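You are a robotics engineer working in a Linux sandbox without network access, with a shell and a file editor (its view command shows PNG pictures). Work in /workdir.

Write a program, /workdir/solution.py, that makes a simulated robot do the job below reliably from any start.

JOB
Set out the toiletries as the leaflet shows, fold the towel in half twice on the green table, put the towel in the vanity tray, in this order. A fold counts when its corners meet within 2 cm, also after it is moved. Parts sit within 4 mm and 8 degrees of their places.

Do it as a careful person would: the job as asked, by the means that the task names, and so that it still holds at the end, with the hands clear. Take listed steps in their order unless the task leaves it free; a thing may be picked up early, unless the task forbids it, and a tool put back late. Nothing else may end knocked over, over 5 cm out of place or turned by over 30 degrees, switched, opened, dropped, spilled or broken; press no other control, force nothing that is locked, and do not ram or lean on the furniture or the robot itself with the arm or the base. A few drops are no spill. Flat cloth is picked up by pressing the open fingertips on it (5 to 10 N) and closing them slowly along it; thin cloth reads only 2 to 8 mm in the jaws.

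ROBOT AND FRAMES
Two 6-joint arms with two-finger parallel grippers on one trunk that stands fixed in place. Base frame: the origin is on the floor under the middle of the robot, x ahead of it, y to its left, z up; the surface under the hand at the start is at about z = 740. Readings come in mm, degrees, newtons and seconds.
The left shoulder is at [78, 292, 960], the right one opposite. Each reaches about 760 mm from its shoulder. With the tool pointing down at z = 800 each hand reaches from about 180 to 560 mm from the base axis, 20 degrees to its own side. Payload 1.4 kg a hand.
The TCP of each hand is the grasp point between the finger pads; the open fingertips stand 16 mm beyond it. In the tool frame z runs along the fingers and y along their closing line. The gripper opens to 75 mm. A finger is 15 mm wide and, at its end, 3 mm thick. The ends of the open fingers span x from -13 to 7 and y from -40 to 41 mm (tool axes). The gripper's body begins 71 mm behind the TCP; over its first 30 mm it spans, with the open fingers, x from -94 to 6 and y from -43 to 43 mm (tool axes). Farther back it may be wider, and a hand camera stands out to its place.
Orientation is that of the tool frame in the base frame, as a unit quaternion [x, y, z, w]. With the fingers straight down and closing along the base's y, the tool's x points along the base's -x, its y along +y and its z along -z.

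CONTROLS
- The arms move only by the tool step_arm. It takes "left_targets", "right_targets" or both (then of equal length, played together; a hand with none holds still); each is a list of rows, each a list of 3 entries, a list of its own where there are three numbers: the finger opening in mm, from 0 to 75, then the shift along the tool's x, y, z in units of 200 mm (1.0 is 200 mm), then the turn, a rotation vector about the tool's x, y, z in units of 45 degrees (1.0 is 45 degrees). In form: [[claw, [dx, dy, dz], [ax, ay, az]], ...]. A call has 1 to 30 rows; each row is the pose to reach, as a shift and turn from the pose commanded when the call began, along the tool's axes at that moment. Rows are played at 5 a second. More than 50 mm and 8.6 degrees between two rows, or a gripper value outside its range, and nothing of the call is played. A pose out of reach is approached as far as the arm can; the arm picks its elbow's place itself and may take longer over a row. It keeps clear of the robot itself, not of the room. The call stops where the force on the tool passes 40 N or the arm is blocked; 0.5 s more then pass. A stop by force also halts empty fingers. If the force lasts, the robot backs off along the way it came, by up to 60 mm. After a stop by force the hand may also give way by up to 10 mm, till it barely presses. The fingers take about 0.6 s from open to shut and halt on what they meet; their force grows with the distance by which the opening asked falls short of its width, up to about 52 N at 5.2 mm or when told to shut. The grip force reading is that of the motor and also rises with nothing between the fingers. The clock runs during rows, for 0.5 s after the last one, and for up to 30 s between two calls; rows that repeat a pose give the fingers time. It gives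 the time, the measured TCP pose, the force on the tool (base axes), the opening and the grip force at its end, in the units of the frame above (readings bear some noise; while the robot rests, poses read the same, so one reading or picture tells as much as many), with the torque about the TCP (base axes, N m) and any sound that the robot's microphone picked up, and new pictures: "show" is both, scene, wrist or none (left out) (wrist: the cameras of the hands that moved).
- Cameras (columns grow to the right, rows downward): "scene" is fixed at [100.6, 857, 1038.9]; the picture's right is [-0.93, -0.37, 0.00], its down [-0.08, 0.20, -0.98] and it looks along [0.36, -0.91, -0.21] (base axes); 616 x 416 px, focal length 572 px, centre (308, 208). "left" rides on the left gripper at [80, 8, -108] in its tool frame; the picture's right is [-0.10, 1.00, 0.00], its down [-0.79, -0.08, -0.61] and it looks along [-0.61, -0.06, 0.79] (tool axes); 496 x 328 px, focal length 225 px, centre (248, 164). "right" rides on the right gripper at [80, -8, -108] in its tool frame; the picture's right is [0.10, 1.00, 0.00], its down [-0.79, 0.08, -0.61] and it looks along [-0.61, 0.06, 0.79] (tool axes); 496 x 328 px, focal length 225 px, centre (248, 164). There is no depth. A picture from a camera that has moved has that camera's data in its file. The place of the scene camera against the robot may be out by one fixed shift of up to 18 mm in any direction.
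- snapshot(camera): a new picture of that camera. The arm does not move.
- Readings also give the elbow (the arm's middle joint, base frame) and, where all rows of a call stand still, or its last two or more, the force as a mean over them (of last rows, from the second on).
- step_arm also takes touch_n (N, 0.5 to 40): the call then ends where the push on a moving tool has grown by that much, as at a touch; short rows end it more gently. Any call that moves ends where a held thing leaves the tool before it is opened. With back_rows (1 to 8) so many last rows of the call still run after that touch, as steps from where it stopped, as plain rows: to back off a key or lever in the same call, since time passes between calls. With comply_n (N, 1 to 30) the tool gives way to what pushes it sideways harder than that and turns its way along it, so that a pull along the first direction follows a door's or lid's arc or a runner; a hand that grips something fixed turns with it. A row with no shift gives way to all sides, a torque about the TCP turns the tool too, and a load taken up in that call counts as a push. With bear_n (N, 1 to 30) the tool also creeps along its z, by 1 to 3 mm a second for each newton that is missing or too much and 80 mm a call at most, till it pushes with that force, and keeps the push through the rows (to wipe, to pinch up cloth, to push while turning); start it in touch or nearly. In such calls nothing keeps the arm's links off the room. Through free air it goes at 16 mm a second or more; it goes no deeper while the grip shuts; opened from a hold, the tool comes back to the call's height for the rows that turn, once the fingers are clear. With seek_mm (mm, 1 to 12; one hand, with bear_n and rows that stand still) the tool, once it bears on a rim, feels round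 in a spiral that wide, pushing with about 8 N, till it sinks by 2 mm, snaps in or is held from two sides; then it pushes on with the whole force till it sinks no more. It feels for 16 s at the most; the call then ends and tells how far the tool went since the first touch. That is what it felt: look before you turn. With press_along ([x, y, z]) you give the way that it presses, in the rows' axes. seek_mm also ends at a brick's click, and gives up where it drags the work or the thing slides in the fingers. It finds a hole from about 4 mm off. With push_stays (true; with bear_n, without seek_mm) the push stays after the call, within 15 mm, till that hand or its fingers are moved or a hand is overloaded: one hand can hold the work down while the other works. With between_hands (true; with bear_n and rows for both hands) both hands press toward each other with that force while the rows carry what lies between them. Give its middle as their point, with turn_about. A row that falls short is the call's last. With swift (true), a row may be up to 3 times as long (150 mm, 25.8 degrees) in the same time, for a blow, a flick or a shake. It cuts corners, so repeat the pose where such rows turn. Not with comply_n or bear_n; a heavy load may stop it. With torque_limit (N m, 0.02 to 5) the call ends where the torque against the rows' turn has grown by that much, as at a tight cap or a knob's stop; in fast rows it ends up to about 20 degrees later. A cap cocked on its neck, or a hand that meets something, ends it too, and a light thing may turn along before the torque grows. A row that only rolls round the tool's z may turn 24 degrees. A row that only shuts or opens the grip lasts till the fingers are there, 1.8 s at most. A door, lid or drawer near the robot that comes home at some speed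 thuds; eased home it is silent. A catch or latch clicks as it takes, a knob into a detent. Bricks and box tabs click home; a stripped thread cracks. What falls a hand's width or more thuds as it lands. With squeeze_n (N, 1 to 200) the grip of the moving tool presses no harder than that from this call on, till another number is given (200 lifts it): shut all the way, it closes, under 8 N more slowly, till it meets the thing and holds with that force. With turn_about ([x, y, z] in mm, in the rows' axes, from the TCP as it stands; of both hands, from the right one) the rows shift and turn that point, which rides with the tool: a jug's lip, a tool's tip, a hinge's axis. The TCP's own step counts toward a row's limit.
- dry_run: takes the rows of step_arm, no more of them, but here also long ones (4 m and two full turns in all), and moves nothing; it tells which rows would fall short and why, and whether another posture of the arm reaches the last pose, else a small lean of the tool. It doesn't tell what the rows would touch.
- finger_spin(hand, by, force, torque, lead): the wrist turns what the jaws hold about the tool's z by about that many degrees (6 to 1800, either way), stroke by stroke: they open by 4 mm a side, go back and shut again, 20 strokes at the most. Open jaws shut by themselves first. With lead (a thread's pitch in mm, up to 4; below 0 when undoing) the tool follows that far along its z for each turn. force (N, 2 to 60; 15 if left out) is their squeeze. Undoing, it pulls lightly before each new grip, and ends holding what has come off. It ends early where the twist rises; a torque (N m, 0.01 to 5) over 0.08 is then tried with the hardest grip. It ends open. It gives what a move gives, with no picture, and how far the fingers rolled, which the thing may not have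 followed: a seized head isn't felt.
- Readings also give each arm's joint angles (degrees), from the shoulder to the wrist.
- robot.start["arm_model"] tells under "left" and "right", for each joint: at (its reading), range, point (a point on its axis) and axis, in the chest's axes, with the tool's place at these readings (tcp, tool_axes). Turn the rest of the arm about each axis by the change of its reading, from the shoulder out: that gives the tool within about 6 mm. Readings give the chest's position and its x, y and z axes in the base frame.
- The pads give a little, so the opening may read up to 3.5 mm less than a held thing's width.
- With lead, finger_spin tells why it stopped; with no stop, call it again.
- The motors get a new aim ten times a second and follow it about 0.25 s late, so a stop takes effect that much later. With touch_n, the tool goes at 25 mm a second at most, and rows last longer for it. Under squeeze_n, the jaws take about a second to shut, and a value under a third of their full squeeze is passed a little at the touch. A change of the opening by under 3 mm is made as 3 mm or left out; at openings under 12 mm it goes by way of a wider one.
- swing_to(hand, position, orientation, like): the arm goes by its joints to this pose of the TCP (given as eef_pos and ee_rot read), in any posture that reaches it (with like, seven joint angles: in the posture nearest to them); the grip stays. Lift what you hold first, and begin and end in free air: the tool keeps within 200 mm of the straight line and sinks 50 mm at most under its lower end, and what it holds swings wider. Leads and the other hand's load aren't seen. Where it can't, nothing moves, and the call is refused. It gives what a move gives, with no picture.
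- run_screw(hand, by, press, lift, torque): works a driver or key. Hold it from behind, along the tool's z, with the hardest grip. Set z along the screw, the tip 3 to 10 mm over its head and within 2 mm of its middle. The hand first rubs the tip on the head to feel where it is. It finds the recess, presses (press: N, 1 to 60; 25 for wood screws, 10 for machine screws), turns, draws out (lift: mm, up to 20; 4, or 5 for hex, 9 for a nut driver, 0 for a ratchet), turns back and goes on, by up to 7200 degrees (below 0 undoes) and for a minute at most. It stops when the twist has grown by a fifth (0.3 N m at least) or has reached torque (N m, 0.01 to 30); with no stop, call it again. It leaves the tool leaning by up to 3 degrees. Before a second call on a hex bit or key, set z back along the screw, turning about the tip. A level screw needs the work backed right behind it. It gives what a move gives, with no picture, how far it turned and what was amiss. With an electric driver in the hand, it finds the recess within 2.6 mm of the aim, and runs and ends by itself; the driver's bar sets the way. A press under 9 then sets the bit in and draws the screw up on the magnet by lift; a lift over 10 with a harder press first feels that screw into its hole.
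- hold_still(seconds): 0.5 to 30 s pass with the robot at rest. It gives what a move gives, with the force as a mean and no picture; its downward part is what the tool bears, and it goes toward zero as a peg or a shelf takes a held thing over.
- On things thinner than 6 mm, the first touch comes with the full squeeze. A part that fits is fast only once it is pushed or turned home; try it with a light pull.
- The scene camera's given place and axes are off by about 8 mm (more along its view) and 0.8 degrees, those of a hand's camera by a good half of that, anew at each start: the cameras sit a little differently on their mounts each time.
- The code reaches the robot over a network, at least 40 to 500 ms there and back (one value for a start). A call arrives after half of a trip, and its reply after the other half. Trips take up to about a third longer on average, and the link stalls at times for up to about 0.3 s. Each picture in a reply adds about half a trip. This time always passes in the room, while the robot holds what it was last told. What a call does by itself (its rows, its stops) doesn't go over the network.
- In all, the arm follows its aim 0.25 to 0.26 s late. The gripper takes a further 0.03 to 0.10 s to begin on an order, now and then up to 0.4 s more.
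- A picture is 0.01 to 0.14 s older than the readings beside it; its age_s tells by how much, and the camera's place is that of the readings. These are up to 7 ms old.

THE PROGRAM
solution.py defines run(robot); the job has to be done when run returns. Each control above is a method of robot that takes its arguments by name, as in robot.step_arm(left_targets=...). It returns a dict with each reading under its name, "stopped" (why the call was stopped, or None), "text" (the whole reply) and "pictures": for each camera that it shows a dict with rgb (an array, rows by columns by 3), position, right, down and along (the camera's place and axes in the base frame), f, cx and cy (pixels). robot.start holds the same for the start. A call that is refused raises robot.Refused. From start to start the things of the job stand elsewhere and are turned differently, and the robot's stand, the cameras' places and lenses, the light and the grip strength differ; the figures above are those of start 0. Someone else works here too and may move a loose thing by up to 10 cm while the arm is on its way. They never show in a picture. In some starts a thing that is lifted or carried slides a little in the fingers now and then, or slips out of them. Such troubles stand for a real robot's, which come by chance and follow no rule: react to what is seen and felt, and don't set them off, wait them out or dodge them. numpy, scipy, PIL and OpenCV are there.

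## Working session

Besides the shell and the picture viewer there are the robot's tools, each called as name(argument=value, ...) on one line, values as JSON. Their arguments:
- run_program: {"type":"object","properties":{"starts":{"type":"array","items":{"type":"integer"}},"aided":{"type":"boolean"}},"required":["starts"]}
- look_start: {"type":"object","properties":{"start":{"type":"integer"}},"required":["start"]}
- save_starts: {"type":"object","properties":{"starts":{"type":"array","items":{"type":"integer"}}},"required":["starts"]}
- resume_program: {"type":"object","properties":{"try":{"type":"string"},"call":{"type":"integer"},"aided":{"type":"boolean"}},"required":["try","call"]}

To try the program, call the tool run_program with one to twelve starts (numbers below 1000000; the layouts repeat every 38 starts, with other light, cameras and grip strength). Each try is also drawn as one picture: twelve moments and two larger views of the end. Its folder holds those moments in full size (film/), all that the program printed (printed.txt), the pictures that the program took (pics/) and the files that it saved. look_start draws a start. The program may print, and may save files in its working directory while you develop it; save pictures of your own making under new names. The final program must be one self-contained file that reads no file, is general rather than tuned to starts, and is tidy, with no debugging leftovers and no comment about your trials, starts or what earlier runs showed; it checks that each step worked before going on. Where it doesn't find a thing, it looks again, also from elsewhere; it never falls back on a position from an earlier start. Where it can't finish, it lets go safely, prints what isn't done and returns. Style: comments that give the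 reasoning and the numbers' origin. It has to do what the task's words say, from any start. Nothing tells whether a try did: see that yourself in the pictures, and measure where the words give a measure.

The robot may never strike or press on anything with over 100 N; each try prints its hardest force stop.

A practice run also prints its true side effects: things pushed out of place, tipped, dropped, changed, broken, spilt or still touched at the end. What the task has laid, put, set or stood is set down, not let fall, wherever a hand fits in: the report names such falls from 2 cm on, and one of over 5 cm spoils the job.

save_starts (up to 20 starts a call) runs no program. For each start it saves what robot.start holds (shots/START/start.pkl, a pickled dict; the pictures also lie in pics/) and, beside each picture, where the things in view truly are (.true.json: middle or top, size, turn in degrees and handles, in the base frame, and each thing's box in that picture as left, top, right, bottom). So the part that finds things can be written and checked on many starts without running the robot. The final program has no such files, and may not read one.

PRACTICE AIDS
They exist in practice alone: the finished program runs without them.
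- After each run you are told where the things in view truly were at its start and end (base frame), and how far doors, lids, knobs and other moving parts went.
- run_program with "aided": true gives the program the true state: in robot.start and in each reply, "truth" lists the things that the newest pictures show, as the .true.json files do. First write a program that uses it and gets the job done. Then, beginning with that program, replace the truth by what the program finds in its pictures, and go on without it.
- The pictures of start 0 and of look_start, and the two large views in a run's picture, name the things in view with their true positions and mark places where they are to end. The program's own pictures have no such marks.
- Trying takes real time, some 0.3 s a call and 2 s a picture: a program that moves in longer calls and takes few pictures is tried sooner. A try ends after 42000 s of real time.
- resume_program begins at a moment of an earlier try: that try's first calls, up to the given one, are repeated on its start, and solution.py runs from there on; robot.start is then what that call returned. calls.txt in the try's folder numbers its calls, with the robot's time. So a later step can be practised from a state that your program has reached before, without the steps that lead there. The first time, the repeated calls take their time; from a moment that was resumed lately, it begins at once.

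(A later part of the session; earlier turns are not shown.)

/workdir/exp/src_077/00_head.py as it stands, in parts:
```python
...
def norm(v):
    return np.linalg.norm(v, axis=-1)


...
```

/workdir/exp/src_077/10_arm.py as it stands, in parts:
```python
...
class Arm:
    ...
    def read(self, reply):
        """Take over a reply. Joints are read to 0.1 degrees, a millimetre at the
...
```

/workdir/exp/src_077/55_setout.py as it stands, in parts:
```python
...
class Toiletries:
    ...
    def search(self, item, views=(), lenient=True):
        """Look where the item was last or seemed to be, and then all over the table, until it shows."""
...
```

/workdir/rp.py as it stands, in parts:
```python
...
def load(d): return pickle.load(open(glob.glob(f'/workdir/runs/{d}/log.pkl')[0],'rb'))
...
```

View /workdir/runs/078_start1202/film.png

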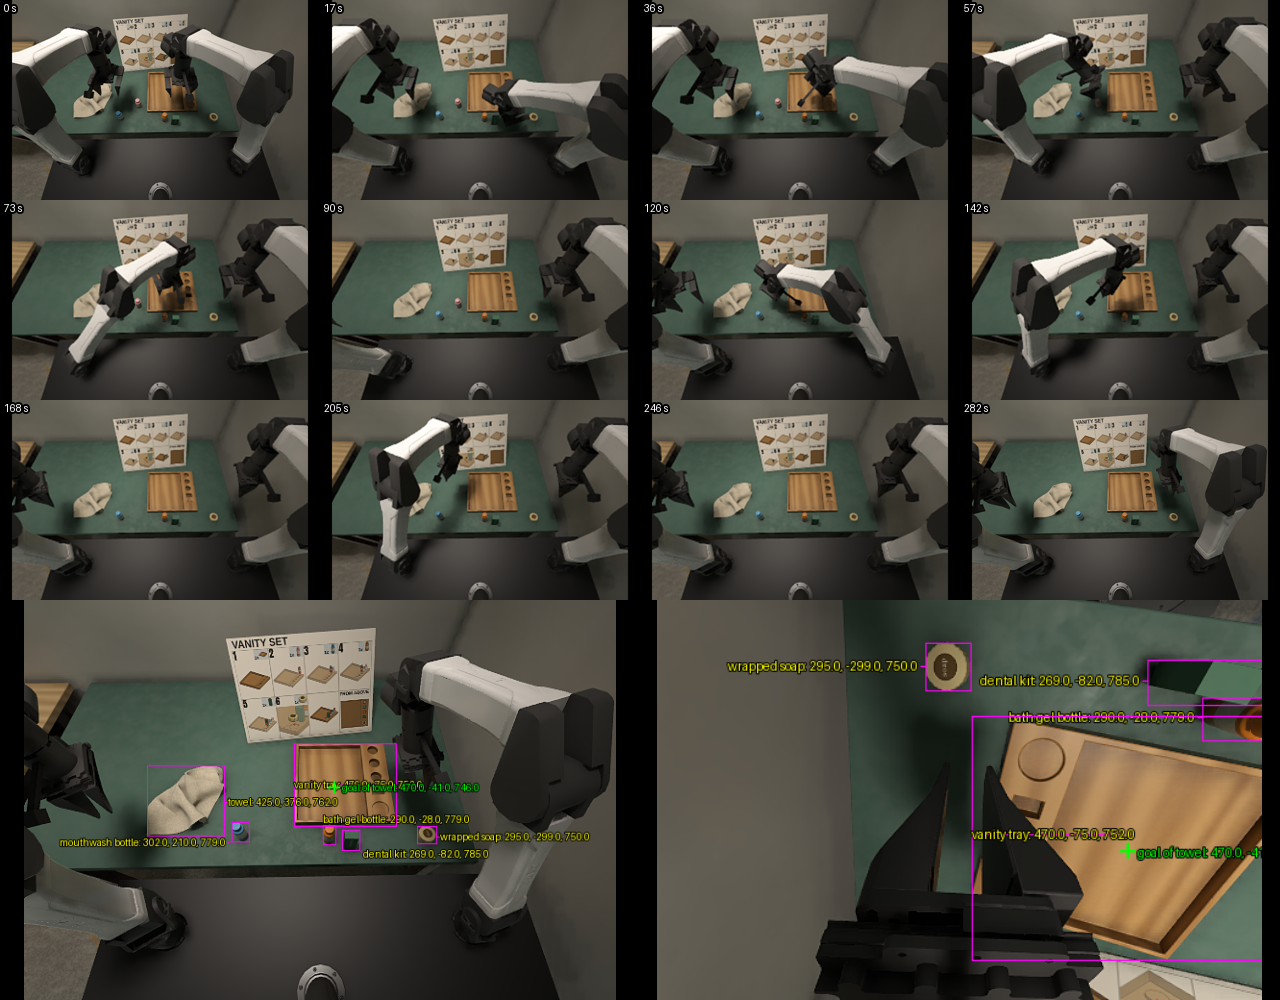

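```bash
cd /workdir && cat src/dev.py | head -120; grep -n "#dbg" src/55_setout.py | cut -c1-220
```

```text
# ======== development only
import pickle as _pickle, time as _time, traceback as _tb, zlib as _zlib
_LOG = []; _NOTES = []; _T = {}
def note(*a):
    s = ' '.join(np.array2string(x, precision=1 if np.abs(x).max(initial=0) > 30 else 2, suppress_small=True, max_line_width=400).replace('\n', '') if isinstance(x, np.ndarray) else ('%.2f' % x if isinstance(x, (float, np.floating)) else str(x)) for x in a)
    _NOTES.append('[%d] %s' % (len(_LOG) - 1, s))
def truth(name):
    return _T.get(name)
def _keep(r):
    r = dict(r)
    for t in r.get('truth') or []:
        _T[t['name'] + ('_top' if 'top' in t else '')] = t
    r['pictures'] = {k: dict(v, rgb=cv2.imencode('.png', v['rgb'])[1]) for k, v in r.get('pictures', {}).items()}
    return r
class _Logged:
    def __init__(s, robot):
        s._r = robot; s.start = robot.start; s.Refused = robot.Refused; _LOG.append(('start', {}, _keep(robot.start)))
    def __getattr__(s, n):
        def f(**k):
            _snap()
            try: r = getattr(s._r, n)(**k)
            except s.Refused as e:
                _LOG.append((n, k, str(e))); note('REFUSED', n, str(e)); raise
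            _LOG.append((n, k, _keep(r)))
            extra = [x + ': ' + str(r[x]) for x in r if not x.startswith(('left_', 'right_', 'chest', 'left joints', 'right joints')) and x not in ('stopped', 'text', 'time_s', 'truth', 'pictures', 'taken')]
            if extra: note('   >>', n, *extra)
            return r
        return f
_run = run
def run(robot):
    t = _time.time(); c = _time.process_time()
    try: _run(_Logged(robot))
    except Exception:
        note(_tb.format_exc()); print(_tb.format_exc()[-300:])
    note('real', _time.time() - t, 'cpu', _time.process_time() - c)
    _dump_state(); _pickle.dump(_LOG, open('log.pkl', 'wb')); open('notes.txt', 'w').write('\n'.join(_NOTES) + '\n')

def _unpack(r):
    return dict(r, pictures={k: dict(v, rgb=cv2.imdecode(v['rgb'], 1)) for k, v in r['pictures'].items()})
class _Replay:
    class Refused(Exception): pass
    def __init__(s, d): s.L = _pickle.load(open('/workdir/runs/%s/log.pkl' % d, 'rb')); s.i = 0; s.start = _unpack(s.L[0][2])
    def __getattr__(s, n):
        def f(**k):
            s.i += 1; assert s.L[s.i][0] == n
            if isinstance(s.L[s.i][2], str): raise s.Refused(s.L[s.i][2])
            _LOG.append(s.L[s.i]); _keep(dict(s.L[s.i][2], pictures={}))
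            return _unpack(s.L[s.i][2])
        return f
def mine(tray, p):
    """true base coordinates -> the program's frame"""
    t = truth('vanity tray_top')
    return tray.to_room((np.array(p) - at(t['top'], 0)) @ turn((t['yaw'] + 90) * UP) + [0, 34, 0])
_KEPT = {}; _SNAPS = {}
def keep(**k): _KEPT.update(k)
def _snap():
    import copy
    if 'body' in _KEPT: _SNAPS[len(_LOG) - 1] = [copy.deepcopy(a.__dict__) for a in _KEPT['body'].arms]
def _dump_state():
    _snap()
    _pickle.dump((_SNAPS, {k: (type(v).__name__, {a: b for a, b in v.__dict__.items() if isinstance(b, (np.ndarray, float, int, str, bool, np.floating))}) for k, v in _KEPT.items() if k != 'body'}), open('state.pkl', 'wb'))
def resume(robot, d, call):
    """body and kept objects as they were after that call of that try"""
    snaps, objs = _pickle.load(open('/workdir/runs/%s/state.pkl' % d, 'rb'))
    L = _pickle.load(open('/workdir/runs/%s/log.pkl' % d, 'rb'))
    del _LOG[:]; _T.clear()
    for e in L[:call + 1]:
        _LOG.append(e if len(_LOG) == 0 or isinstance(e[2], str) else (e[0], e[1], dict(e[2], pictures={})))
        if not isinstance(e[2], str): _keep(dict(e[2], pictures={}))
    body = Body.__new__(Body); body.robot = robot; body.arms = []
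    for s in snaps[call]:
        a = Arm.__new__(Arm); a.__dict__.update(s); a.read(robot.start); body.arms.append(a)
    body.left, body.right = body.arms
    out = {}
    for k, (c, s) in objs.items():
        o = globals()[c].__new__(globals()[c]); o.__dict__.update(s); out[k] = o
    keep(body=body, **out)
    return body, out
def ortho(views, cells, z=745.):
    ims = []
    for v in views:
        m = v.project(at(cells, z)).astype(np.float32)
        ims.append(cv2.remap(v.rgb * v.free[..., None], m, None, cv2.INTER_LINEAR))
    ims = np.array(ims); w = (ims[..., 1:2] > 5) * ims[..., 1:2] ** 2
    return (ims * w).sum(0) / (w.sum(0) + 1e-6)
def corners_true(tray):
    t = truth('towel')
    return mine(tray, t['own_corners']) if t and truth('vanity tray_top') else np.zeros((0, 3))
_SHOTS = []
def shot(room, o):
    """picture of the work area in the tray's frame, 2 mm a pixel"""
    cells = room.tray.to_room(at(grid(np.arange(300, -300, -2.), np.arange(880, -100, -2.)), 745.))
    im = np.clip(ortho(o.views, cells) * [0.83, 1, 0.85], 0, 255).astype(np.uint8)
    cs = cv2.findContours((o.chart.read(o.mask, cells) > .5).astype(np.uint8), cv2.RETR_LIST, cv2.CHAIN_APPROX_NONE)[0]
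    for c in cs: im[c[::4, 0, 1], c[::4, 0, 0]] = (0, 0, 255)
    _SHOTS.append([len(_LOG) - 1, im, room.tray])
    C = corners_true(room.tray)
    for i, c in enumerate(C): mark(c, (255, 0, 0), '%d:%d' % (i, c[2] - 740))
    cv2.putText(im, '%d %.2f' % (len(_LOG) - 1, o.cover), (4, 14), 0, 0.5, (255, 255, 0))
    note('shot', len(o.views), 'cover', o.cover, C.round(), truth('towel') and truth('towel')['lies_open'])
    _save_shot()
def _px(p):
    o = _SHOTS[-1][2].to_own(at(p, 0.)); return (int(round((880 - o[1]) / 2)), int(round((300 - o[0]) / 2)))
def _save_shot(): cv2.imwrite('shot%04d.png' % _SHOTS[-1][0], _SHOTS[-1][1][..., ::-1])
def mark(p, colour=(255, 255, 0), text='', to=None):
    if not _SHOTS: return
    im = _SHOTS[-1][1]; cv2.circle(im, _px(p), 2, colour, -1)
    if to is not None: cv2.line(im, _px(p), _px(to), colour, 1)
    if text: cv2.putText(im, text, (_px(p)[0] + 3, _px(p)[1] - 3), 0, 0.35, colour)
    _save_shot()
def prepare(robot):
    body = Body(robot); keep(body=body)
    tray, views = calibrate(body)
    room = Room(body, tray, views); keep(tray=tray, room=room)
    room.park(body.right)
    return room
def resume_room(robot, d, call):
    body, K = resume(robot, d, call); room = K['room']; room.body = body; room.tray = K['tray']; room.things = {}
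    for (kind, name), seat in zip([(Bottle, "lotion"), (Bottle, "mouthwash"), (Bottle, "bath gel"), (Carton, "dental kit"), (Soap, "soap")], SEATS):
63:            note("   leaning %.2f" % score, foot - room.tray.to_room(item.seat), axes[:, 2])  #dbg
78:        note("at well", item.name, "%.2f" % score, np.array(item.parts), foot - seat, "truth", -off_truth(tray, item, tray.to_room(item.seat), tray.axes))  #dbg
167:        note("plan", item.name, self.body.arms[arm].name, "pitch", PITCHES[pitch], "yaws", wrap(SPINS[spin] + bearing(item.axes[:, 0])), wrap(SPINS[spin] + SPINS[step]), "cost", costs.min(), "direct" if goal is seat 
197:        note("  near score", item.fit(views[-1:], foot, axes, [1, 1, 1, 0, 0, 1], 4, by_colour=0)[0])  #dbg
202:        note("gripped", item.name, "%.2f" % score, arm.opening, width, "hand off", (arm.pose()[0] - p) @ R, "item", foot - item.foot)  #dbg
234:        note("in hand", np.array([r[0] for r in results]), results[best][1] - foot, np.degrees(results[best][2][:2, 2] - axes[:2, 2]), "SLID" if best else "")  #dbg
248:            note("  mouth", fit.count, fit.wells, fit.fair, point - tray.to_room(at(item.seat, TRAY_TOP)))  #dbg
275:            note("  off truth", off_truth(self.room.tray, item, arm.pose()[0] + arm.pose()[1] @ held[0] - mouth + self.room.tray.to_room(at(item.seat, TRAY_TOP)), arm.pose()[1] @ held[1]))  #dbg
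283:                note("    nudge", miss)  #dbg
286:            note("  try", offsets[odds.argmax()], "J3 %d" % arm.q[2])  #dbg
370:                note("TROUBLE", trouble)  #dbg
```

```bash
cd /workdir && ls runs | sed 's/_.*//' | sort | uniq -c | awk '{printf "%s:%s ",$2,$1}'; echo; grep -l "Stopped" runs/0[4-7]*/printed.txt | while read f; do echo "$f $(grep Stopped $f | cut -c1-90)"; done; cut -c1-200 runs/077_start1136/printed.txt | head -30
```

```text
005:1 006:1 007:3 008:3 009:1 010:2 011:1 012:1 013:6 014:1 015:5 016:12 017:12 018:4 019:3 020:12 021:12 022:12 023:8 024:8 025:1 026:1 027:1 028:1 029:1 030:1 031:1 032:1 033:1 034:12 035:1 036:1 037:1 038:1 039:1 040:1 041:12 042:12 043:12 044:12 045:12 046:12 047:12 048:12 049:12 050:3 051:3 052:6 053:1 054:1 055:1 056:1 057:1 058:1 059:1 060:1 061:1 062:1 063:1 064:12 065:12 066:1 067:1 068:1 069:12 070:8 071:12 072:12 073:12 074:12 075:12 076:12 077:12 078:12 
runs/043_start1/printed.txt Stopped, since the towel could not be spread out. Not done: fold the towel twice and put i
runs/043_start19/printed.txt Stopped, since the right arm did not get to its goal. Not done: fold the towel twice and p
runs/045_start12/printed.txt Stopped, since the towel could not be handled. Not done: fold the towel twice and put it i
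runs/045_start9/printed.txt Stopped, since the towel could not be handled. Not done: fold the towel twice and put it i
runs/046_start127/printed.txt Stopped, since the soap does not go into its well. Not done: set out the toiletries; fold 
runs/073_start1065/printed.txt Stopped, since the lotion was not found. Not done: set out the toiletries; fold the towel 
runs/074_start1083/printed.txt Stopped, since the left arm did not get to its goal. Not done: fold the towel twice and pu
runs/077_start1136/printed.txt Stopped, since the lotion was not found. Not done: set out the toiletries; fold the towel 
runs/078_start1202/printed.txt Stopped, since the lotion was not found. Not done: set out the toiletries; fold the towel 
Stopped, since the lotion was not found. Not done: set out the toiletries; fold the towel twice and put it in the tray.
```

```bash
cd /workdir && cat > slips.py <<'E'
import glob,pickle,numpy as np,sys,os,re
n=0;tot=0
for f in sorted(glob.glob('runs/0[1-7]*/log.pkl')):
    d=os.path.dirname(f)
    notes=open(d+'/notes.txt').read() if os.path.exists(d+'/notes.txt') else ''
    if 'gripped' not in notes: continue
    tot+=1
    if not re.search('TROUBLE.*(left the tool|slipped)',notes): continue
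    L=pickle.load(open(f,'rb'))
    g=[(int(m.group(1)),m.group(2)) for m in re.finditer(r'\[(\d+)\] gripped ([a-z ]+?) [\d.]',notes)]
    pl=[(int(m.group(1)),m.group(2)) for m in re.finditer(r'\[(\d+)\] plan (.*)',notes)]
    for i,(nm,k,r) in enumerate(L):
        if isinstance(r,dict) and r.get('stopped') and 'left the tool' in r['stopped']:
            gg=[x for x in g if x[0]<=i]
            if not gg or i-gg[-1][0]>40: continue
            side='left' if 'left_targets' in k else 'right'
            j=gg[-1][0]; p0=np.array(L[j][2][side+'_eef_pos']); p1=np.array(r[side+'_eef_pos'])
            name=gg[-1][1]
            def tr(rng):
                for a in rng:
                    if isinstance(L[a][2],dict):
                        for t in L[a][2].get('truth') or []:
                            if name in t['name']: return np.array(t['middle'])
            a=tr(range(j,-1,-1)); b=tr(range(i+3,len(L)))
            print(d[5:],name,'#%d'%len(gg),side,[x for x in pl if x[0]<=i][-1][1].split('pitch')[1][:7],'calls',i-j,'dt %.1f'%(r['time_s']-L[j][2]['time_s']),'moved',(p1-p0).round(),'from',a,'to',b, 'STOP' if 'Stopped' in open(d+'/printed.txt').read() else '')
            n+=1
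print(n,tot)
E
python3 slips.py
```

```text
Traceback (most recent call last):
  File "/workdir/slips.py", line 24, in <module>
    a=tr(range(j,-1,-1)); b=tr(range(i+3,len(L)))
  File "/workdir/slips.py", line 23, in tr
    if name in t['name']: return np.array(t['middle'])
                                          ~^^^^^^^^^^
KeyError: 'middle'
```

```bash
cd /workdir && sed -i "s/if name in t\['name'\]: return/if name in t['name'] and 'middle' in t: return/" slips.py && python3 slips.py
```

```text
020_start19 soap #7 left  45.00  calls 35 dt 49.0 moved [55. 80. 36.] from None to None 
020_start19 soap #9 left  45.00  calls 33 dt 43.4 moved [-15.   1.   7.] from None to None 
021_start14 mouthwash #2 right  20.00  calls 1 dt 1.5 moved [-0.  0. 52.] from None to None 
022_start19 lotion #1 left  60.00  calls 1 dt 2.3 moved [ 0. -1. 97.] from None to None 
022_start19 lotion #3 left  60.00  calls 1 dt 1.9 moved [ -2.   1. 104.] from None to None 
022_start29 mouthwash #2 right  55.00  calls 28 dt 50.5 moved [26. 19. -6.] from None to None 
023_start34 dental kit #4 left  90.00  calls 26 dt 33.4 moved [  3.  48. -17.] from None to None 
034_start11 soap #5 right  15.00  calls 2 dt 4.0 moved [ 32. 105.  50.] from None to None 
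034_start5 lotion #1 right  45.00  calls 1 dt 2.0 moved [-2.  2. 50.] from None to None 
034_start6 soap #5 right  15.00  calls 1 dt 1.9 moved [ 0. -2. 54.] from None to None 
034_start9 lotion #1 right  10.00  calls 1 dt 2.0 moved [-1.  0. 50.] from None to None 
034_start9 soap #6 right  45.00  calls 18 dt 21.5 moved [-124.  199.   36.] from None to None 
042_start31 mouthwash #2 right  30.00  calls 1 dt 2.3 moved [-1. -0. 54.] from None to None 
042_start36 bath gel #3 right  35.00  calls 2 dt 5.7 moved [ 185. -337.   50.] from None to None 
043_start0 bath gel #3 right  10.00  calls 1 dt 2.2 moved [ 0. -1. 53.] from None to None 
043_start6 lotion #1 right  45.00  calls 2 dt 2.5 moved [-1.  0. 48.] from None to None 
044_start11 soap #5 right  15.00  calls 2 dt 3.9 moved [ 34. 106.  49.] from None to None 
045_start10 lotion #1 right  40.00  calls 1 dt 2.0 moved [-0.  1. 45.] from None to None 
045_start9 soap #5 right  45.00  calls 1 dt 2.9 moved [  2.   3. 105.] from None to None STOP
046_start128 soap #5 right  15.00  calls 1 dt 1.6 moved [-1.  1. 92.] from None to None 
046_start132 dental kit #4 right  45.00  calls 6 dt 12.7 moved [ 75. 360.   6.] from None to None 
047_start144 bath gel #3 right  10.00  calls 2 dt 5.5 moved [ 153. -163.   50.] from None to None 
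048_start153 soap #5 right  10.00  calls 1 dt 2.3 moved [ 0.  2. 52.] from None to None 
048_start154 bath gel #3 right  10.00  calls 1 dt 2.5 moved [-2. -2. 52.] from None to None 
048_start154 soap #6 right  -15.00 calls 1 dt 2.1 moved [  0.  -0. 104.] from None to None 
049_start173 mouthwash #2 right  30.00  calls 1 dt 2.3 moved [ 2. -1. 54.] from None to None 
049_start179 mouthwash #2 right  30.00  calls 1 dt 2.1 moved [ 2. -3. 49.] from None to None 
069_start1026 lotion #1 right  30.00  calls 1 dt 2.4 moved [ -0.   1. 106.] from None to None 
069_start1026 dental kit #7 right  5.00 y calls 1 dt 2.4 moved [-0. -2. 52.] from None to None 
073_start1068 mouthwash #2 right  30.00  calls 1 dt 2.4 moved [ 1. -1. 52.] from None to None 
074_start1077 bath gel #3 right  0.00 y calls 1 dt 1.8 moved [-1. -1. 49.] from None to None 
075_start1086 lotion #1 right  45.00  calls 1 dt 2.2 moved [-0.  1. 52.] from None to None 
075_start1098 lotion #1 left  45.00  calls 2 dt 2.3 moved [-1. -1. 48.] from None to None 
076_start1060 dental kit #4 left  50.00  calls 1 dt 3.2 moved [ 2.  0. 80.] from None to None 
077_start1106 soap #6 right  15.00  calls 1 dt 2.2 moved [-0. -1. 43.] from None to None 
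077_start1136 lotion #1 left  45.00  calls 1 dt 1.6 moved [-0.  1. 75.] from None to None STOP
36 307
```

```bash
cd /workdir && ls runs/078_start1210/pics | grep png | tail -32 | tr '\n' ' '; echo; tail -125 runs/078_start1210/calls.txt | awk '{printf "%s:%s:%s ",$1,$2,substr($4,1,4)}'; cat an8.py; cat nf.sh
```

```text
333_left.png 336_left.png 340_left.png 347_left.png 349_right.png 360_left.png 362_right.png 373_left.png 376_left.png 380_left.png 383_left.png 388_left.png 396_left.png 404_left.png 407_left.png 410_left.png 418_right.png 421_right.png 425_left.png 428_left.png 432_left.png 441_left.png 444_left.png 449_left.png 453_right.png 456_right.png 461_right.png 475_right.png 478_right.png 481_right.png 485_right.png 488_right.png 
315:460.1:step 316:463.0:step 317:464.1:hold 318:464.2:snap 319:465.3:hold 320:465.4:snap 321:468.7:step 322:471.1:step 323:472.8:step 324:474.1:step 325:478.8:step 326:480.3:step 327:481.7:step 328:486.1:step 329:487.2:hold 330:487.3:snap 331:491.1:step 332:492.1:hold 333:492.2:snap 334:496.0:step 335:497.1:hold 336:497.2:snap 337:502.0:step 338:503.1:hold 339:503.1:snap 340:505.0:step 341:508.0:step 342:509.1:step 343:510.2:hold 344:510.3:snap 345:513.2:step 346:514.8:step 347:519.7:step 348:526.5:step 349:527.6:step 350:528.7:hold 351:528.8:snap 352:531.3:step 353:533.7:step 354:535.3:step 355:536.3:step 356:537.8:step 357:539.6:step 358:540.7:hold 359:540.8:snap 360:544.7:step 361:545.8:hold 362:545.9:snap 363:551.5:step 364:552.6:hold 365:552.9:snap 366:554.6:step 367:558.4:step 368:559.5:step 369:560.7:step 370:563.0:step 371:564.0:hold 372:564.1:snap 373:566.2:step 374:567.3:hold 375:567.4:snap 376:570.4:step 377:572.8:step 378:573.9:hold 379:574.0:snap 380:577.9:step 381:579.0:hold 382:579.1:snap 383:583.1:step 384:584.2:hold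 385:584.3:snap 386:586.5:step 387:588.7:step 388:592.5:step 389:594.1:step 390:595.5:step 391:597.3:step 392:598.7:step 393:599.8:hold 394:599.9:snap 395:604.9:step 396:605.9:hold 397:606.0:snap 398:612.6:step 399:615.7:step 400:616.8:hold 401:616.9:snap 402:623.6:step 403:625.9:step 404:627.0:hold 405:627.0:snap 406:629.1:step 407:630.2:hold 408:630.3:snap 409:633.3:step 410:638.0:step 411:639.2:step 412:640.3:hold 413:640.4:snap 414:643.3:step 415:644.9:step 416:648.8:step 417:649.6:swin 418:652.0:step 419:658.7:step 420:660.6:step 421:662.3:step 422:663.2:step 423:664.5:step 424:666.5:step 425:667.6:hold 426:667.7:snap 427:671.8:step 428:672.9:hold 429:673.0:snap 430:676.6:step 431:677.7:hold 432:677.8:snap 433:683.7:step 434:684.8:hold 435:684.9:snap 436:687.0:step 437:688.1:hold 438:688.1:snap 439:691.4:step """layer offsets (across, along) against the bottom layer at FOLD1, FOLD2, STAGED, STOWED; layers 2,3,4 from below"""
import sys,re,glob,numpy as np
np.set_printoptions(linewidth=200,suppress=True,precision=1)
rows=[]
for run in sys.argv[1:]:
  for d in sorted(glob.glob(f'runs/{run}_start*')):
    last={}
    for l in open(d+'/notes.txt'):
        m=re.match(r'\[\d+\] (FOLD1|FOLD2|STAGED|STOWED) .*?(\[\[.*\]\])',l)
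        if m:
            if m[1]=='FOLD1': last={}
            last[m[1]]=np.array(eval(m[2]),float)
        if m and m[1]=='STOWED' and len(last)==4:
            P=last['FOLD1']; L=sorted(np.flatnonzero(P[:,1]>0),key=lambda i:P[i,2]); 
            # partner along the long side
            mate={0:1,1:0,2:3,3:2}; order=[L[0],L[1],mate[L[1]],mate[L[0]]]
            f1=np.r_[(P[order[1]]-P[order[0]])[:2],(P[order[2]]-P[order[3]])[:2]]
            Q=last['FOLD2'].copy(); Q[0]=0; Q=(Q[order]-Q[order[0]])[:,:2]
            S=np.r_[[[0,0,0]],last['STOWED']]; S=(S[order]-S[order[0]]); S=np.c_[-S[:,1],S[:,0]]
            D=lambda X:np.linalg.norm(X[:,None]-X,axis=-1).max()
            if D(Q)<50:
                rows.append(np.r_[f1,Q[1:].ravel(),D(Q),S[1:].ravel(),D(S)]); print(d[5:].ljust(12),f1.astype(int),Q[1:].ravel().astype(int),int(D(Q)),S[1:].ravel().astype(int),int(D(S)))
R=np.array(rows); print(R.mean(0)); print(R.std(0))
f () 
{ 
    awk -F'[][]' -v a=$2 -v b=$3 '$2>=a && $2<=b' runs/$1/notes.txt | cut -c1-${4:-190}
}
```

```bash
cd /workdir && python3 - <<'E'
import cv2,numpy as np
d='runs/078_start1210/pics/'
n=['380_left','383_left','410_left','441_left','453_right','461_right','475_right','478_right','481_right']
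ims=[cv2.imread(d+x+'.png') for x in n]
for im,x in zip(ims,n): cv2.putText(im,x,(4,14),0,0.5,(0,255,255))
cv2.imwrite('/tmp/a.png',np.vstack([np.hstack(ims[i:i+3]) for i in (0,3,6)]))
E
python3 an8.py 075 076 077
```

```text
075_start1031 [ 3  6 -7 17] [ 3  6 -3 12  3  6] 12 [ 3  4 -2  7  0  1] 7
075_start1061 [ 0  4 -4 13] [-2  5  2 15 -2  0] 15 [-1  1  3  8 -2 -5] 13
075_start1065 [ 1  4 -2 16] [ 0  5  4 16  2  6] 16 [ 1  2  6 12  2  1] 13
075_start1078 [-1  3 -4 18] [-2  3 -3 11 -2  1] 11 [-1  2  1  8 -1 -3] 11
075_start1081 [ 4  2  0 24] [ 4  2 -1 -5 -5 -9] 14 [  2   2  -1  -9 -11 -16] 22
075_start1083 [ 0 -3 -5 28] [  0  -3   5 -16   2 -13] 16 [  0  -3   4 -19   0 -16] 19
075_start1084 [-1  4 -4 14] [ 0  4  5 15 -1 -2] 18 [ 1  1  7  9  0 -5] 15
075_start1085 [ 6 -6 -3 15] [ 6 -6 -6  7 -8 -6] 17 [ 1  1 -4  4 -9 -8] 13
075_start1086 [ 6 11 -2 15] [ 6 11 -1 25 -3 17] 25 [ 5  8 -1 21 -3 13] 21
075_start1087 [-1 -1 -5 21] [-2  1  8 -1  1 -8] 10 [  1  -3  12 -10   8 -15] 17
075_start1088 [ 3  2 -1 19] [ 2  2  0  3 -3 -8] 11 [  3  -1   2   0  -3 -18] 18
075_start1098 [-1 -1 -4 22] [ -1  -1   0   4   1 -10] 14 [  1  -2   3   2  -1 -11] 13
076_start1060 [ 3 -1  2 11] [ 2 -1  8 11  0 -6] 18 [ 4  0  9  6  1 -5] 13
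076_start1083 [ 0 -1 -1 11] [-2  1  2 11  0 -4] 15 [ 1  0  6  7  2 -3] 10
076_start1089 [ 4  6 -7 15] [ 2  7  1 11  3  2] 11 [ 6  3  8  8  6 -2] 11
076_start1090 [ 3  7 -1 20] [ 2  7  5 13  3  4] 13 [3 5 6 8 1 0] 10
076_start1091 [-3  1 -4 14] [-3  2  2  9  1 -3] 12 [-3  1  4  6  0 -9] 15
076_start1092 [-10  -1  -5  11] [-10   0  -5   8  -4  -8] 16 [-7  0  2  5 -2 -9] 14
076_start1093 [ 3  3 -8 17] [ 3  4  1 12  4  3] 12 [ 3  3  2  8  1 -3] 11
076_start1094 [-2 -2 -6  9] [-2 -1  1 15  4  1] 16 [-1 -1  5 10  5 -3] 13
076_start1095 [ 7 -5  0 16] [-2  5  4 10  1 -4] 14 [-2  1  4  6  1 -6] 12
076_start1096 [ 1  2 -1 15] [ 1  3 -2 10 -5 -2] 12 [ 1  0  2  5 -4 -6] 12
076_start1097 [-4  1 -7 14] [-3  3 -5 15 -2  1] 15 [-3  1 -1  9 -1 -4] 13
076_start1099 [ 2 -1 -6 16] [  2  -1  -3  -2  -1 -16] 16 [  2  -3  -2  -3  -4 -17] 17
077_start1100 [-3  4 -3 11] [-4  5 -6 11 -8 -5] 16 [ -3   1  -4   4  -6 -16] 20
077_start1101 [ 2  4 -4 15] [ 0  4 -2  5  1  1] 5 [ 2  2  0  4  1 -3] 7
077_start1102 [ 1  4  0 12] [ 0  5  0 15 -2  2] 15 [ 1  3  2  9 -2 -4] 13
077_start1103 [-1  5 -9 15] [-1  5 -2  7  0 -6] 13 [ -1   2   2   4   2 -11] 15
077_start1104 [ 0  9 -2 14] [-1  9 -2 11 -1  2] 11 [ 3  3  5  5  3 -4] 9
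077_start1105 [ 1  4 -5 13] [ 1  5 -1  9  2  0] 9 [ 3  3  2  6  2 -4] 10
077_start1106 [ 0  4  1 13] [-1  4  4 12 -2  1] 12 [ 0  2  5  6 -1 -4] 11
077_start1107 [ 1  2 -1 12] [ 1  3  2 12 -1 -4] 16 [ 1  1  3  7  0 -8] 15
077_start1108 [ 1  5 -1 15] [ 1  6 -2  7 -3 -6] 13 [ 1  2 -1  5 -3 -6] 11
077_start1109 [-1  5 -5 21] [-1  4 -1  7 -7 -9] 17 [-1  2  0  5 -5 -8] 13
077_start1121 [ 7  2 -2 16] [ 3  6  2 14  3  1] 14 [ 3  3  3 11  3  0] 11
[ 0.9  2.3 -3.3 15.7  0.1  3.3  0.3  9.1 -0.8 -2.3 14.3  0.8  1.3  2.6  5.  -0.6 -6.2 13.7]
[3.3 3.6 2.6 4.  2.9 3.3 3.6 7.  3.2 6.2 3.3 2.5 2.2 3.5 6.7 3.7 6.2 3.6]
```

View /tmp/a.png

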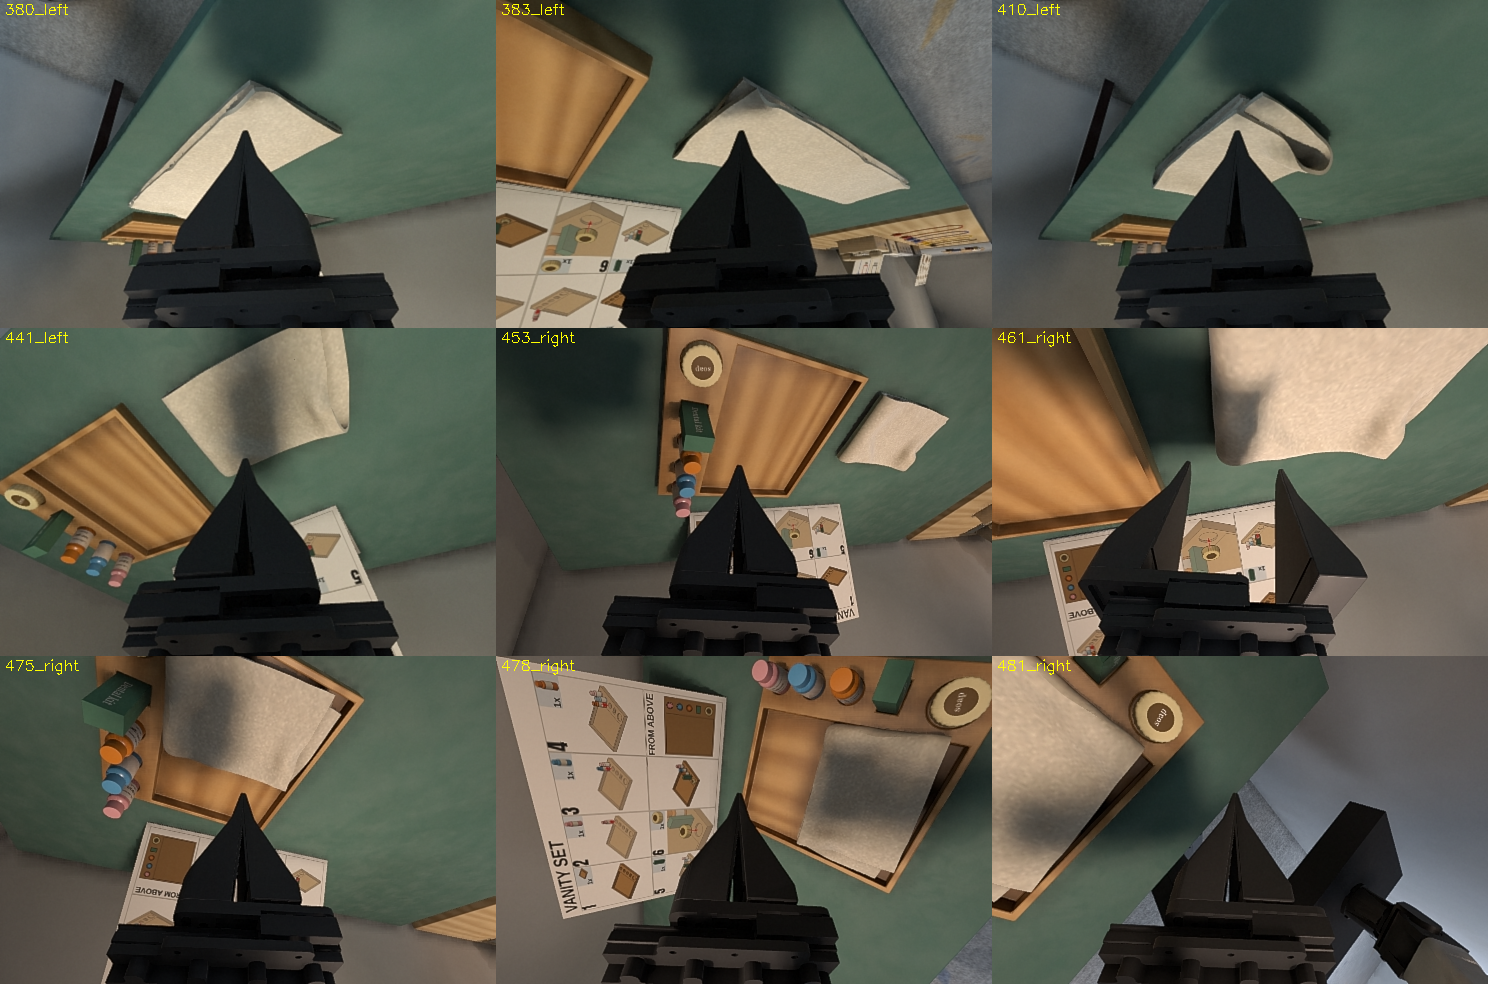

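```bash
cd /workdir && grep -n "#dbg" src/60_towel.py | cut -c1-200; grep -n -A12 "FOLD2" runs/077_start1100/notes.txt | cut -c1-200 | tail -30; cat rp.py
```

```text
37:        self.views = views  #dbg
96:    view.score = scores[best] / len(signs), view.sample(view.free, probes[best]).mean()  #dbg
98:        note("  no match", np.array(view.score))  #dbg
112:    note("  corner", view.arm.name, corner, inward, np.array(view.score))  #dbg
186:                self.info = (off[best], pitch[best], lean[best])  #dbg
227:            note("  pinch", arm.name, (arm.pose()[0] - p) @ turn(inward * UP), "gap", arm.opening, arm.force, "pitch", pitch, "felt", felt[arm])  #dbg
237:        for arm in self.places: note("  led", arm.name, (arm.pose()[0] - self.pose(arm, *stations[-1])[0]) @ turn(stations[-1][1] * UP), np.array(self.info), "gap", arm.opening)  #dbg
272:                note("FAILED", done, failure)  #dbg
299:        shot(self.room, outline)  #dbg
323:                note("site", *site, tray.to_own(site[0]), cost[i], cost.min())  #dbg
388:                why = gain[i], self.misplacement(corners, care, shunned), self.misplacement(after[:, :4], care, shunned)[i], risk[i], pushed[i], turned[i], length  #dbg
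389:        note("stroke", np.array(why), "lack", lack.max())  #dbg
407:            for a, b in zip(corners, np.roll(corners, 1, 0)): mark(a, (255, 255, 255), to=b)  #dbg
418:            note("misses", norm(sides[:, :, None] - outline.rim).min(2), "plain", norm(plain[:, 0] - plain[:, 1]), side, "tired", len(tired))  #dbg
422:                note("SPREAD", sides[side])  #dbg
432:                    mark(start, (0, 255, 255), "%.0f" % worth, to=end)  #dbg
435:            except Failure as failure:  #dbg
436:                note("spread:", failure); self.set_down()  #dbg
458:        note("  slid", arm.pose()[0] - poses[-1][0], arm.force)  #dbg
487:        tw(self, "hanging", "scene")  #dbg
508:        tw(self, "laid out", "scene")  #dbg
516:        tw(self, "taken")  #dbg
536:        tw(self, "plucked", "left")  #dbg
575:        note("  tucks", np.array(self.tucks))  #dbg
577:        tw(self, "hover")  #dbg
579:        tw(self, "pinched", "left", "right")  #dbg
589:            note("UPPER")  #dbg
619:        note("  run-up", back)  #dbg
629:        tw(self, "coming back", "scene")  #dbg
631:        tw(self, "down")  #dbg
633:        tw(self, "FOLD1", "scene")  #dbg
647:        note("  inset", layers, top_inset(view, corner, inward, layers), best is not None)  #dbg
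665:        note("  widths", np.array(widths))  #dbg
666:        tw(self, "strip")  #dbg
680:        note("  inside", overlap, short, inside)  #dbg
687:        tw(self, "pinched", "left")  #dbg
693:        tw(self, "over")  #dbg
695:        tw(self, "down", "left")  #dbg
697:        tw(self, "FOLD2", "scene")  #dbg
710:        note("packet", self.room.tray.to_own(self.middle), self.axis, size)  #dbg
735:            pk(self, "STAGED")  #dbg
746:            pk(self, "pinched", arm.name)  #dbg
751:            pk(self, "laid", "scene", arm.name)  #dbg
755:        pk(self, "STOWED", "scene")  #dbg
297:[615] FOLD2 [[9,193,3],[-8,-5,22],[-6,11,11],[-4,5,5]]   D [16]
298-[623] shot 2 cover 0.24 [[428. 466. 743.] [420. 461. 765.] [422. 477. 754.] [424. 471. 748.]] 0.28
299-[623] packet [-137.7  505.7  740. ] 90.00 [198.9 140.3]
300-[626]   corner left [417.4 478.5 742.8] -47.60 [0.75 1.  ]
301-[626]   inset 4 [ -0. -14.   0.] True
302-[636] tray [np.int64(40), np.int64(41), np.int64(98), np.int64(96)] [2.37 4.52 1.61 1.94]
303-[647] shot 3 cover 0.24 [[428. 466. 743.] [420. 461. 765.] [422. 477. 754.] [424. 471. 748.]] 0.28
304-[647] packet [-138.7  504.9  740. ] 90.00 [196.4 140. ]
305-[650]   slid [-5.61  6.39  0.67] [-6.   3.6  2.8]
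306-[662] shot 3 cover 0.25 [[477. 270. 743.] [469. 264. 765.] [471. 281. 754.] [473. 275. 748.]] 0.28
307-[662] packet [-86.4 309.  740. ] 90.00 [200.2 141.4]
308-[662] STAGED mid [-86. 306.] axis 90 179 size 197 139 top 775.00 z0 2 [[-6,8,22],[11,6,11],[5,4,5]] D 17
309-[670]   pinch right [-0.9  -0.66  3.56] gap 9.00 [-3.9 -5.8  5.1] pitch 45 felt 5.36
"""offline helpers: load the sources and replay a logged try"""
import glob,pickle,sys,numpy as np,cv2
from PIL import Image
np.set_printoptions(linewidth=200,suppress=True,precision=2)
for _f in sorted(glob.glob('/workdir/src/[0-9]*.py')): exec(compile(open(_f).read(),_f,'exec'))
if 'run' not in globals(): run=None
exec(open('/workdir/src/dev.py').read())
NOTES=_NOTES
class End(BaseException): pass
def unpack(r):
    return dict(r,pictures={k:dict(v,rgb=cv2.imdecode(v['rgb'],1)) for k,v in r['pictures'].items()})
import functools
@functools.lru_cache(1)
def load(d): return pickle.load(open(glob.glob(f'/workdir/runs/{d}/log.pkl')[0],'rb'))
class Replay:
    class Refused(Exception): pass
    def __init__(s,d,stop=None): s.L=load(d); s.i=0; s.start=unpack(s.L[0][2]); s.stop=stop or len(s.L)
    def __getattr__(s,n):
        def f(**k):
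            s.i+=1
            if s.i>=min(len(s.L),s.stop+1) or s.L[s.i][0]!=n: raise End(f'{s.i} {n}')
            r=s.L[s.i][2]
            if isinstance(r,str): raise s.Refused(r)
            return unpack(r)
        return f
def sheet(ims,out='v/a.png',cols=4,scale=1):
    ims=[cv2.resize(np.ascontiguousarray(i),None,fx=scale,fy=scale,interpolation=cv2.INTER_CUBIC if scale>1 else cv2.INTER_AREA) for i in ims]
    h=max(i.shape[0] for i in ims);w=max(i.shape[1] for i in ims)
    M=np.zeros((h*-(-len(ims)//cols),w*min(cols,len(ims)),3),np.uint8)
    for k,i in enumerate(ims): M[k//cols*h:k//cols*h+i.shape[0],k%cols*w:k%cols*w+i.shape[1]]=i
    Image.fromarray(M).save('/workdir/'+out)
def label(im,t):
    im=np.ascontiguousarray(im).copy(); cv2.putText(im,str(t),(4,14),0,0.5,(255,255,0)); return im
def pics(d,lo=0,hi=10**9,cam=None):
    return [label(p['rgb'],f'{i} {c}') for i,(n,k,r) in enumerate(load(d)) if lo<=i<=hi and not isinstance(r,str) for c,p in unpack(r)['pictures'].items() if cam in(None,c)]
def views_of(d,lo=0,hi=10**9,cam=None):
    """{call: View} rebuilt from the state snapshots"""
    snaps,objs=pickle.load(open(f'/workdir/runs/{d}/state.pkl','rb')); out={}
    for i,(n,k,r) in enumerate(load(d)):
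        if not lo<=i<=hi or isinstance(r,str) or i not in snaps: continue
        for c,p in unpack(r)['pictures'].items():
            if c=='scene' or cam not in(None,c): continue
            a=Arm.__new__(Arm); a.__dict__.update(snaps[i-1 if i-1 in snaps else i][c=='right']); a.errors=snaps[max(snaps)][c=='right']['errors']; out[i]=View(a,p); out[i].raw=p['rgb']
    return out
def tray_of(d):
    t=Tray(0,0,0); t.__dict__.update(pickle.load(open(f'/workdir/runs/{d}/state.pkl','rb'))[1]['tray'][1]); return t
def truth_at(d,call):
    _T.clear()
    for n,k,r in load(d)[:call+1]:
        if not isinstance(r,str): _keep(dict(r,pictures={}))
def room_of(d):
    room=Room.__new__(Room); room.__dict__.update(pickle.load(open(f'/workdir/runs/{d}/state.pkl','rb'))[1]['room'][1]); room.tray=tray_of(d); room.chart=Chart([-400, -850], [1300, 1300], 5.0); room.things={}
    snaps=pickle.load(open(f'/workdir/runs/{d}/state.pkl','rb'))[0]
    body=Body.__new__(Body); body.arms=[]
    for s in snaps[max(snaps)]:
        a=Arm.__new__(Arm); a.__dict__.update(s); body.arms.append(a)
    body.left,body.right=body.arms; room.body=body
    return room
def crops(d,lo,hi=10**9,cols=5,scale=1,box=(60,330,150,450)):
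    out=[]
    for i,(n,k,r) in enumerate(load(d)):
        if lo<=i<=hi and not isinstance(r,str):
            for c,p in unpack(r)['pictures'].items():
                out.append(label(cv2.resize(p['rgb'][box[0]:box[1],box[2]:box[3]],(260,220)) if c=='scene' else p['rgb'][:220,118:378],f'{i} {c}'))
    sheet(out,cols=cols,scale=scale)
def shots(d,lo=0,hi=10**9,cols=8,scale=0.42,step=1):
    fs=[f for f in sorted(glob.glob(f'/workdir/runs/{d}/shot*.png')) if lo<=int(f[-8:-4])<=hi][::step]
    sheet([cv2.imread(f)[...,::-1] for f in fs],cols=cols,scale=scale); print(len(fs))
```

```bash
cd /workdir && cat > an9.py <<'E'
"""reading of the top layer's inset after the second fold against the truth, and the outcome"""
import sys,re,glob,numpy as np
rows=[]
for run in sys.argv[1:]:
  for d in sorted(glob.glob(f'runs/{run}_start*')):
    try: T=open(d+'/notes.txt').read()
    except OSError: continue
    for part in T.split('] FOLD2 ')[1:]:
        m=re.match(r'(\[\[.*?\]\])',part); r=re.search(r'\[(\d+)\]\s+inset 4 \[(.*?)\]',part); s=re.search(r'STOWED .*?(\[\[.*\]\]) D (\d+)',part)
        if not(m and r): continue
        Q=np.array(eval(m[1]),float); Q[0]=0; z=np.argsort(Q[:,2]); Q=Q[z]
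        v=np.array(r[2].split(),float)
        rows.append((abs(v[1]),abs(v[0]),Q[:,1].max()-Q[-1,1],Q[-1,0]-Q[:,0].min(),np.linalg.norm((Q[:,None]-Q)[...,:2],axis=-1).max(),int(s[2]) if s else -1,d[5:],r[1]))
for r in sorted(rows): print('read %4.0f %4.0f  true %3.0f %3.0f D %3.0f final %3d %s %s'%r)
E
python3 an9.py 064 069 070 071 072 073 074 075 076 077
```

```text
read    0    5  true   6   3 D  16 final  13 071_start1048 496
read    2    3  true  11   0 D  16 final  11 074_start1075 625
read    3    6  true   6   6 D  12 final   7 075_start1031 475
read    4    0  true   8   0 D  25 final  21 075_start1086 482
read    5    1  true  12   0 D  21 final  14 069_start1026 2405
read    5    0  true   4   3 D   5 final   7 077_start1101 515
read    5    6  true   7   5 D  17 final  12 072_start1057 447
read    6    6  true   7   7 D  10 final  10 073_start1073 422
read    6    0  true   8   0 D  16 final  12 069_start1012 494
read    6    1  true  10   0 D  20 final  19 071_start1037 417
read    6    0  true   9   0 D  11 final  11 073_start1064 456
read    6    4  true   9   3 D  14 final  10 076_start1090 500
read    7   13  true   8  11 D  14 final  14 069_start1060 444
read    7    1  true   9   1 D  11 final   9 077_start1104 681
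read    7    0  true  10   1 D  11 final  11 075_start1078 461
read    7    4  true   7   3 D   7 final  10 073_start1068 549
read    8    0  true  12   0 D  13 final  14 071_start1043 472
read    8    0  true  13   0 D  13 final  12 064_start237 408
read    8    0  true   7   0 D  17 final  13 071_start1040 429
read    8    4  true  12   1 D  12 final  14 074_start1081 693
read    8    3  true  11  10 D  15 final  11 064_start235 534
read    8    7  true   9   3 D  11 final  11 076_start1089 556
read    8    0  true   9   1 D  10 final  10 064_start261 388
read    8    3  true  12   4 D  12 final  15 076_start1091 555
read    8    2  true  12   0 D  17 final  12 064_start238 362
read    8    2  true  10   2 D  16 final  13 075_start1065 547
read    8    0  true  14   0 D  14 final  12 074_start1074 402
read    9    1  true   8   6 D  16 final  13 069_start1013 469
read    9    1  true   5   0 D   6 final   7 074_start1076 464
read    9    1  true  10   0 D  13 final  12 071_start1041 412
read    9    1  true  11   0 D  18 final  14 071_start1047 439
read    9    2  true   8   3 D   8 final   8 072_start1050 413
read    9    6  true   9   4 D  12 final  11 076_start1093 394
read    9    2  true  12   0 D  14 final  12 069_start1028 532
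read   10    8  true  13   3 D  14 final  11 077_start1121 739
read   10    3  true  14   2 D  14 final  13 072_start1055 431
read   10    0  true   9   5 D  12 final  12 073_start1067 424
read   10    2  true  14   1 D  18 final  12 064_start242 452
read   10    0  true  10   3 D  18 final  14 072_start1051 433
read   11    0  true   9   7 D  11 final   8 074_start1082 432
read   11    4  true  12  13 D  18 final  16 069_start1027 412
read   11    1  true  10   0 D  13 final  21 069_start1015 447
read   11    1  true  14   3 D  16 final  12 076_start1097 581
read   11    1  true  10   0 D  13 final  13 074_start1080 407
read   11    1  true  11   0 D  11 final   7 072_start1059 382
read   11    1  true  12   0 D  12 final  12 076_start1096 358
read   11    1  true  13   0 D  13 final  10 071_start1046 360
read   11   10  true   9   4 D   9 final   6 069_start1022 860
read   11    0  true  12   0 D  13 final  11 074_start1079 444
read   11    0  true  13   0 D  13 final  11 077_start1108 402
read   11    0  true  14   0 D  14 final  12 069_start1025 609
read   11    1  true   9   3 D   9 final  10 077_start1105 382
read   11    1  true  13   0 D  15 final  13 077_start1102 390
read   11    2  true  11   0 D  13 final  11 077_start1106 542
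read   11    5  true  14   6 D  16 final  12 076_start1094 627
read   11    8  true  13  11 D  17 final  12 069_start1045 1305
read   12    0  true   8   5 D  14 final   8 064_start258 381
read   12    0  true  15   0 D  16 final  13 064_start260 385
read   12    0  true  16   2 D  16 final  17 073_start1069 1260
read   12    3  true  11   7 D  15 final  13 071_start1039 440
read   12    1  true   5   0 D  11 final  17 072_start1053 405
read   12    0  true  13   2 D  13 final  15 077_start1103 530
read   12    0  true   9   0 D  10 final  11 074_start1077 456
read   12    0  true  11   0 D  11 final  18 075_start1088 393
read   12    0  true  13   0 D  18 final  13 075_start1085 376
read   12    1  true  14   0 D  17 final  13 074_start1069 385
read   12    0  true  16   0 D  17 final  14 070_start1031 371
read   12    3  true  16   1 D  16 final  14 073_start1070 427
read   13    3  true  13   0 D  19 final  18 071_start1038 517
read   13    3  true  16   6 D  16 final  14 076_start1092 495
read   13    2  true  13   5 D  16 final  12 072_start1049 439
read   13    1  true  14   3 D  14 final  12 076_start1095 424
read   13    1  true  15   0 D  16 final  12 064_start231 390
read   13    1  true   8   0 D  12 final  15 073_start1066 467
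read   13    0  true  14   0 D  18 final  13 069_start1024 413
read   13    0  true  17   1 D  17 final  15 070_start1030 346
read   13    2  true  12   2 D  12 final  10 072_start1061 429
read   13    2  true  14   0 D  16 final  11 071_start1042 499
read   13    4  true  15   2 D  15 final  10 076_start1083 751
read   13    2  true  13   0 D  20 final  15 069_start1014 555
read   14    0  true  14   0 D  19 final  14 064_start263 417
read   14    0  true  14   3 D  15 final  12 073_start1063 398
read   14    0  true  16   0 D  16 final  15 077_start1107 415
read   14   10  true  10   2 D  25 final  22 074_start1078 431
read   14    1  true  16   0 D  17 final  13 077_start1109 431
read   14    0  true  15   0 D  17 final  14 072_start1058 432
read   14    0  true  16   0 D  16 final  20 077_start1100 626
read   14    0  true  14   0 D  15 final  13 064_start259 398
read   14    0  true  15   0 D  15 final  14 070_start1034 430
read   14    0  true  15   0 D  16 final  13 064_start257 432
read   14    0  true   9   3 D  10 final  16 075_start1087 616
read   14    5  true  15   3 D  17 final  13 073_start1071 393
read   14    1  true  12   4 D  19 final  15 072_start1052 565
read   14    0  true  16   0 D  17 final  14 064_start256 449
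read   15    1  true  16   0 D  17 final  17 074_start1065 453
read   16    0  true  11   0 D  14 final  21 075_start1081 462
read   16    3  true  13   5 D  17 final  11 072_start1056 423
read   16    8  true  13   2 D  17 final  19 075_start1083 773
read   16    1  true  16   0 D  17 final  20 070_start1035 2380
read   16    0  true  15   0 D  19 final  18 071_start1044 417
read   16    0  true  16   0 D  16 final  23 070_start1029 1088
read   16    0  true  16   2 D  16 final  17 076_start1099 1300
read   16    0  true  15   0 D  16 final  13 075_start1061 442
read   16    0  true  17   0 D  19 final  17 073_start1062 1583
read   17    8  true  17   0 D  19 final  14 076_start1060 467
read   17    3  true  15   7 D  17 final  18 073_start1072 489
read   17    0  true  18   1 D  18 final  18 070_start1036 430
read   17    2  true  15   2 D  16 final  13 072_start1054 474
read   17    1  true  16   0 D  16 final  14 070_start1033 876
read   18    7  true  14   2 D  14 final  14 075_start1098 524
read   18    0  true  17   0 D  18 final  15 075_start1084 403
read   19    0  true  20   0 D  21 final  18 070_start1032 381
read   19    1  true  14   0 D  14 final  -1 069_start1026 543
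read   22    1  true  25   3 D  25 final  -1 070_start1029 416
read   22    1  true  22   0 D  23 final  -1 070_start1033 490
read   22    6  true  20   7 D  23 final  -1 076_start1099 561
read   24    3  true  20   0 D  21 final  -1 070_start1035 1329
```

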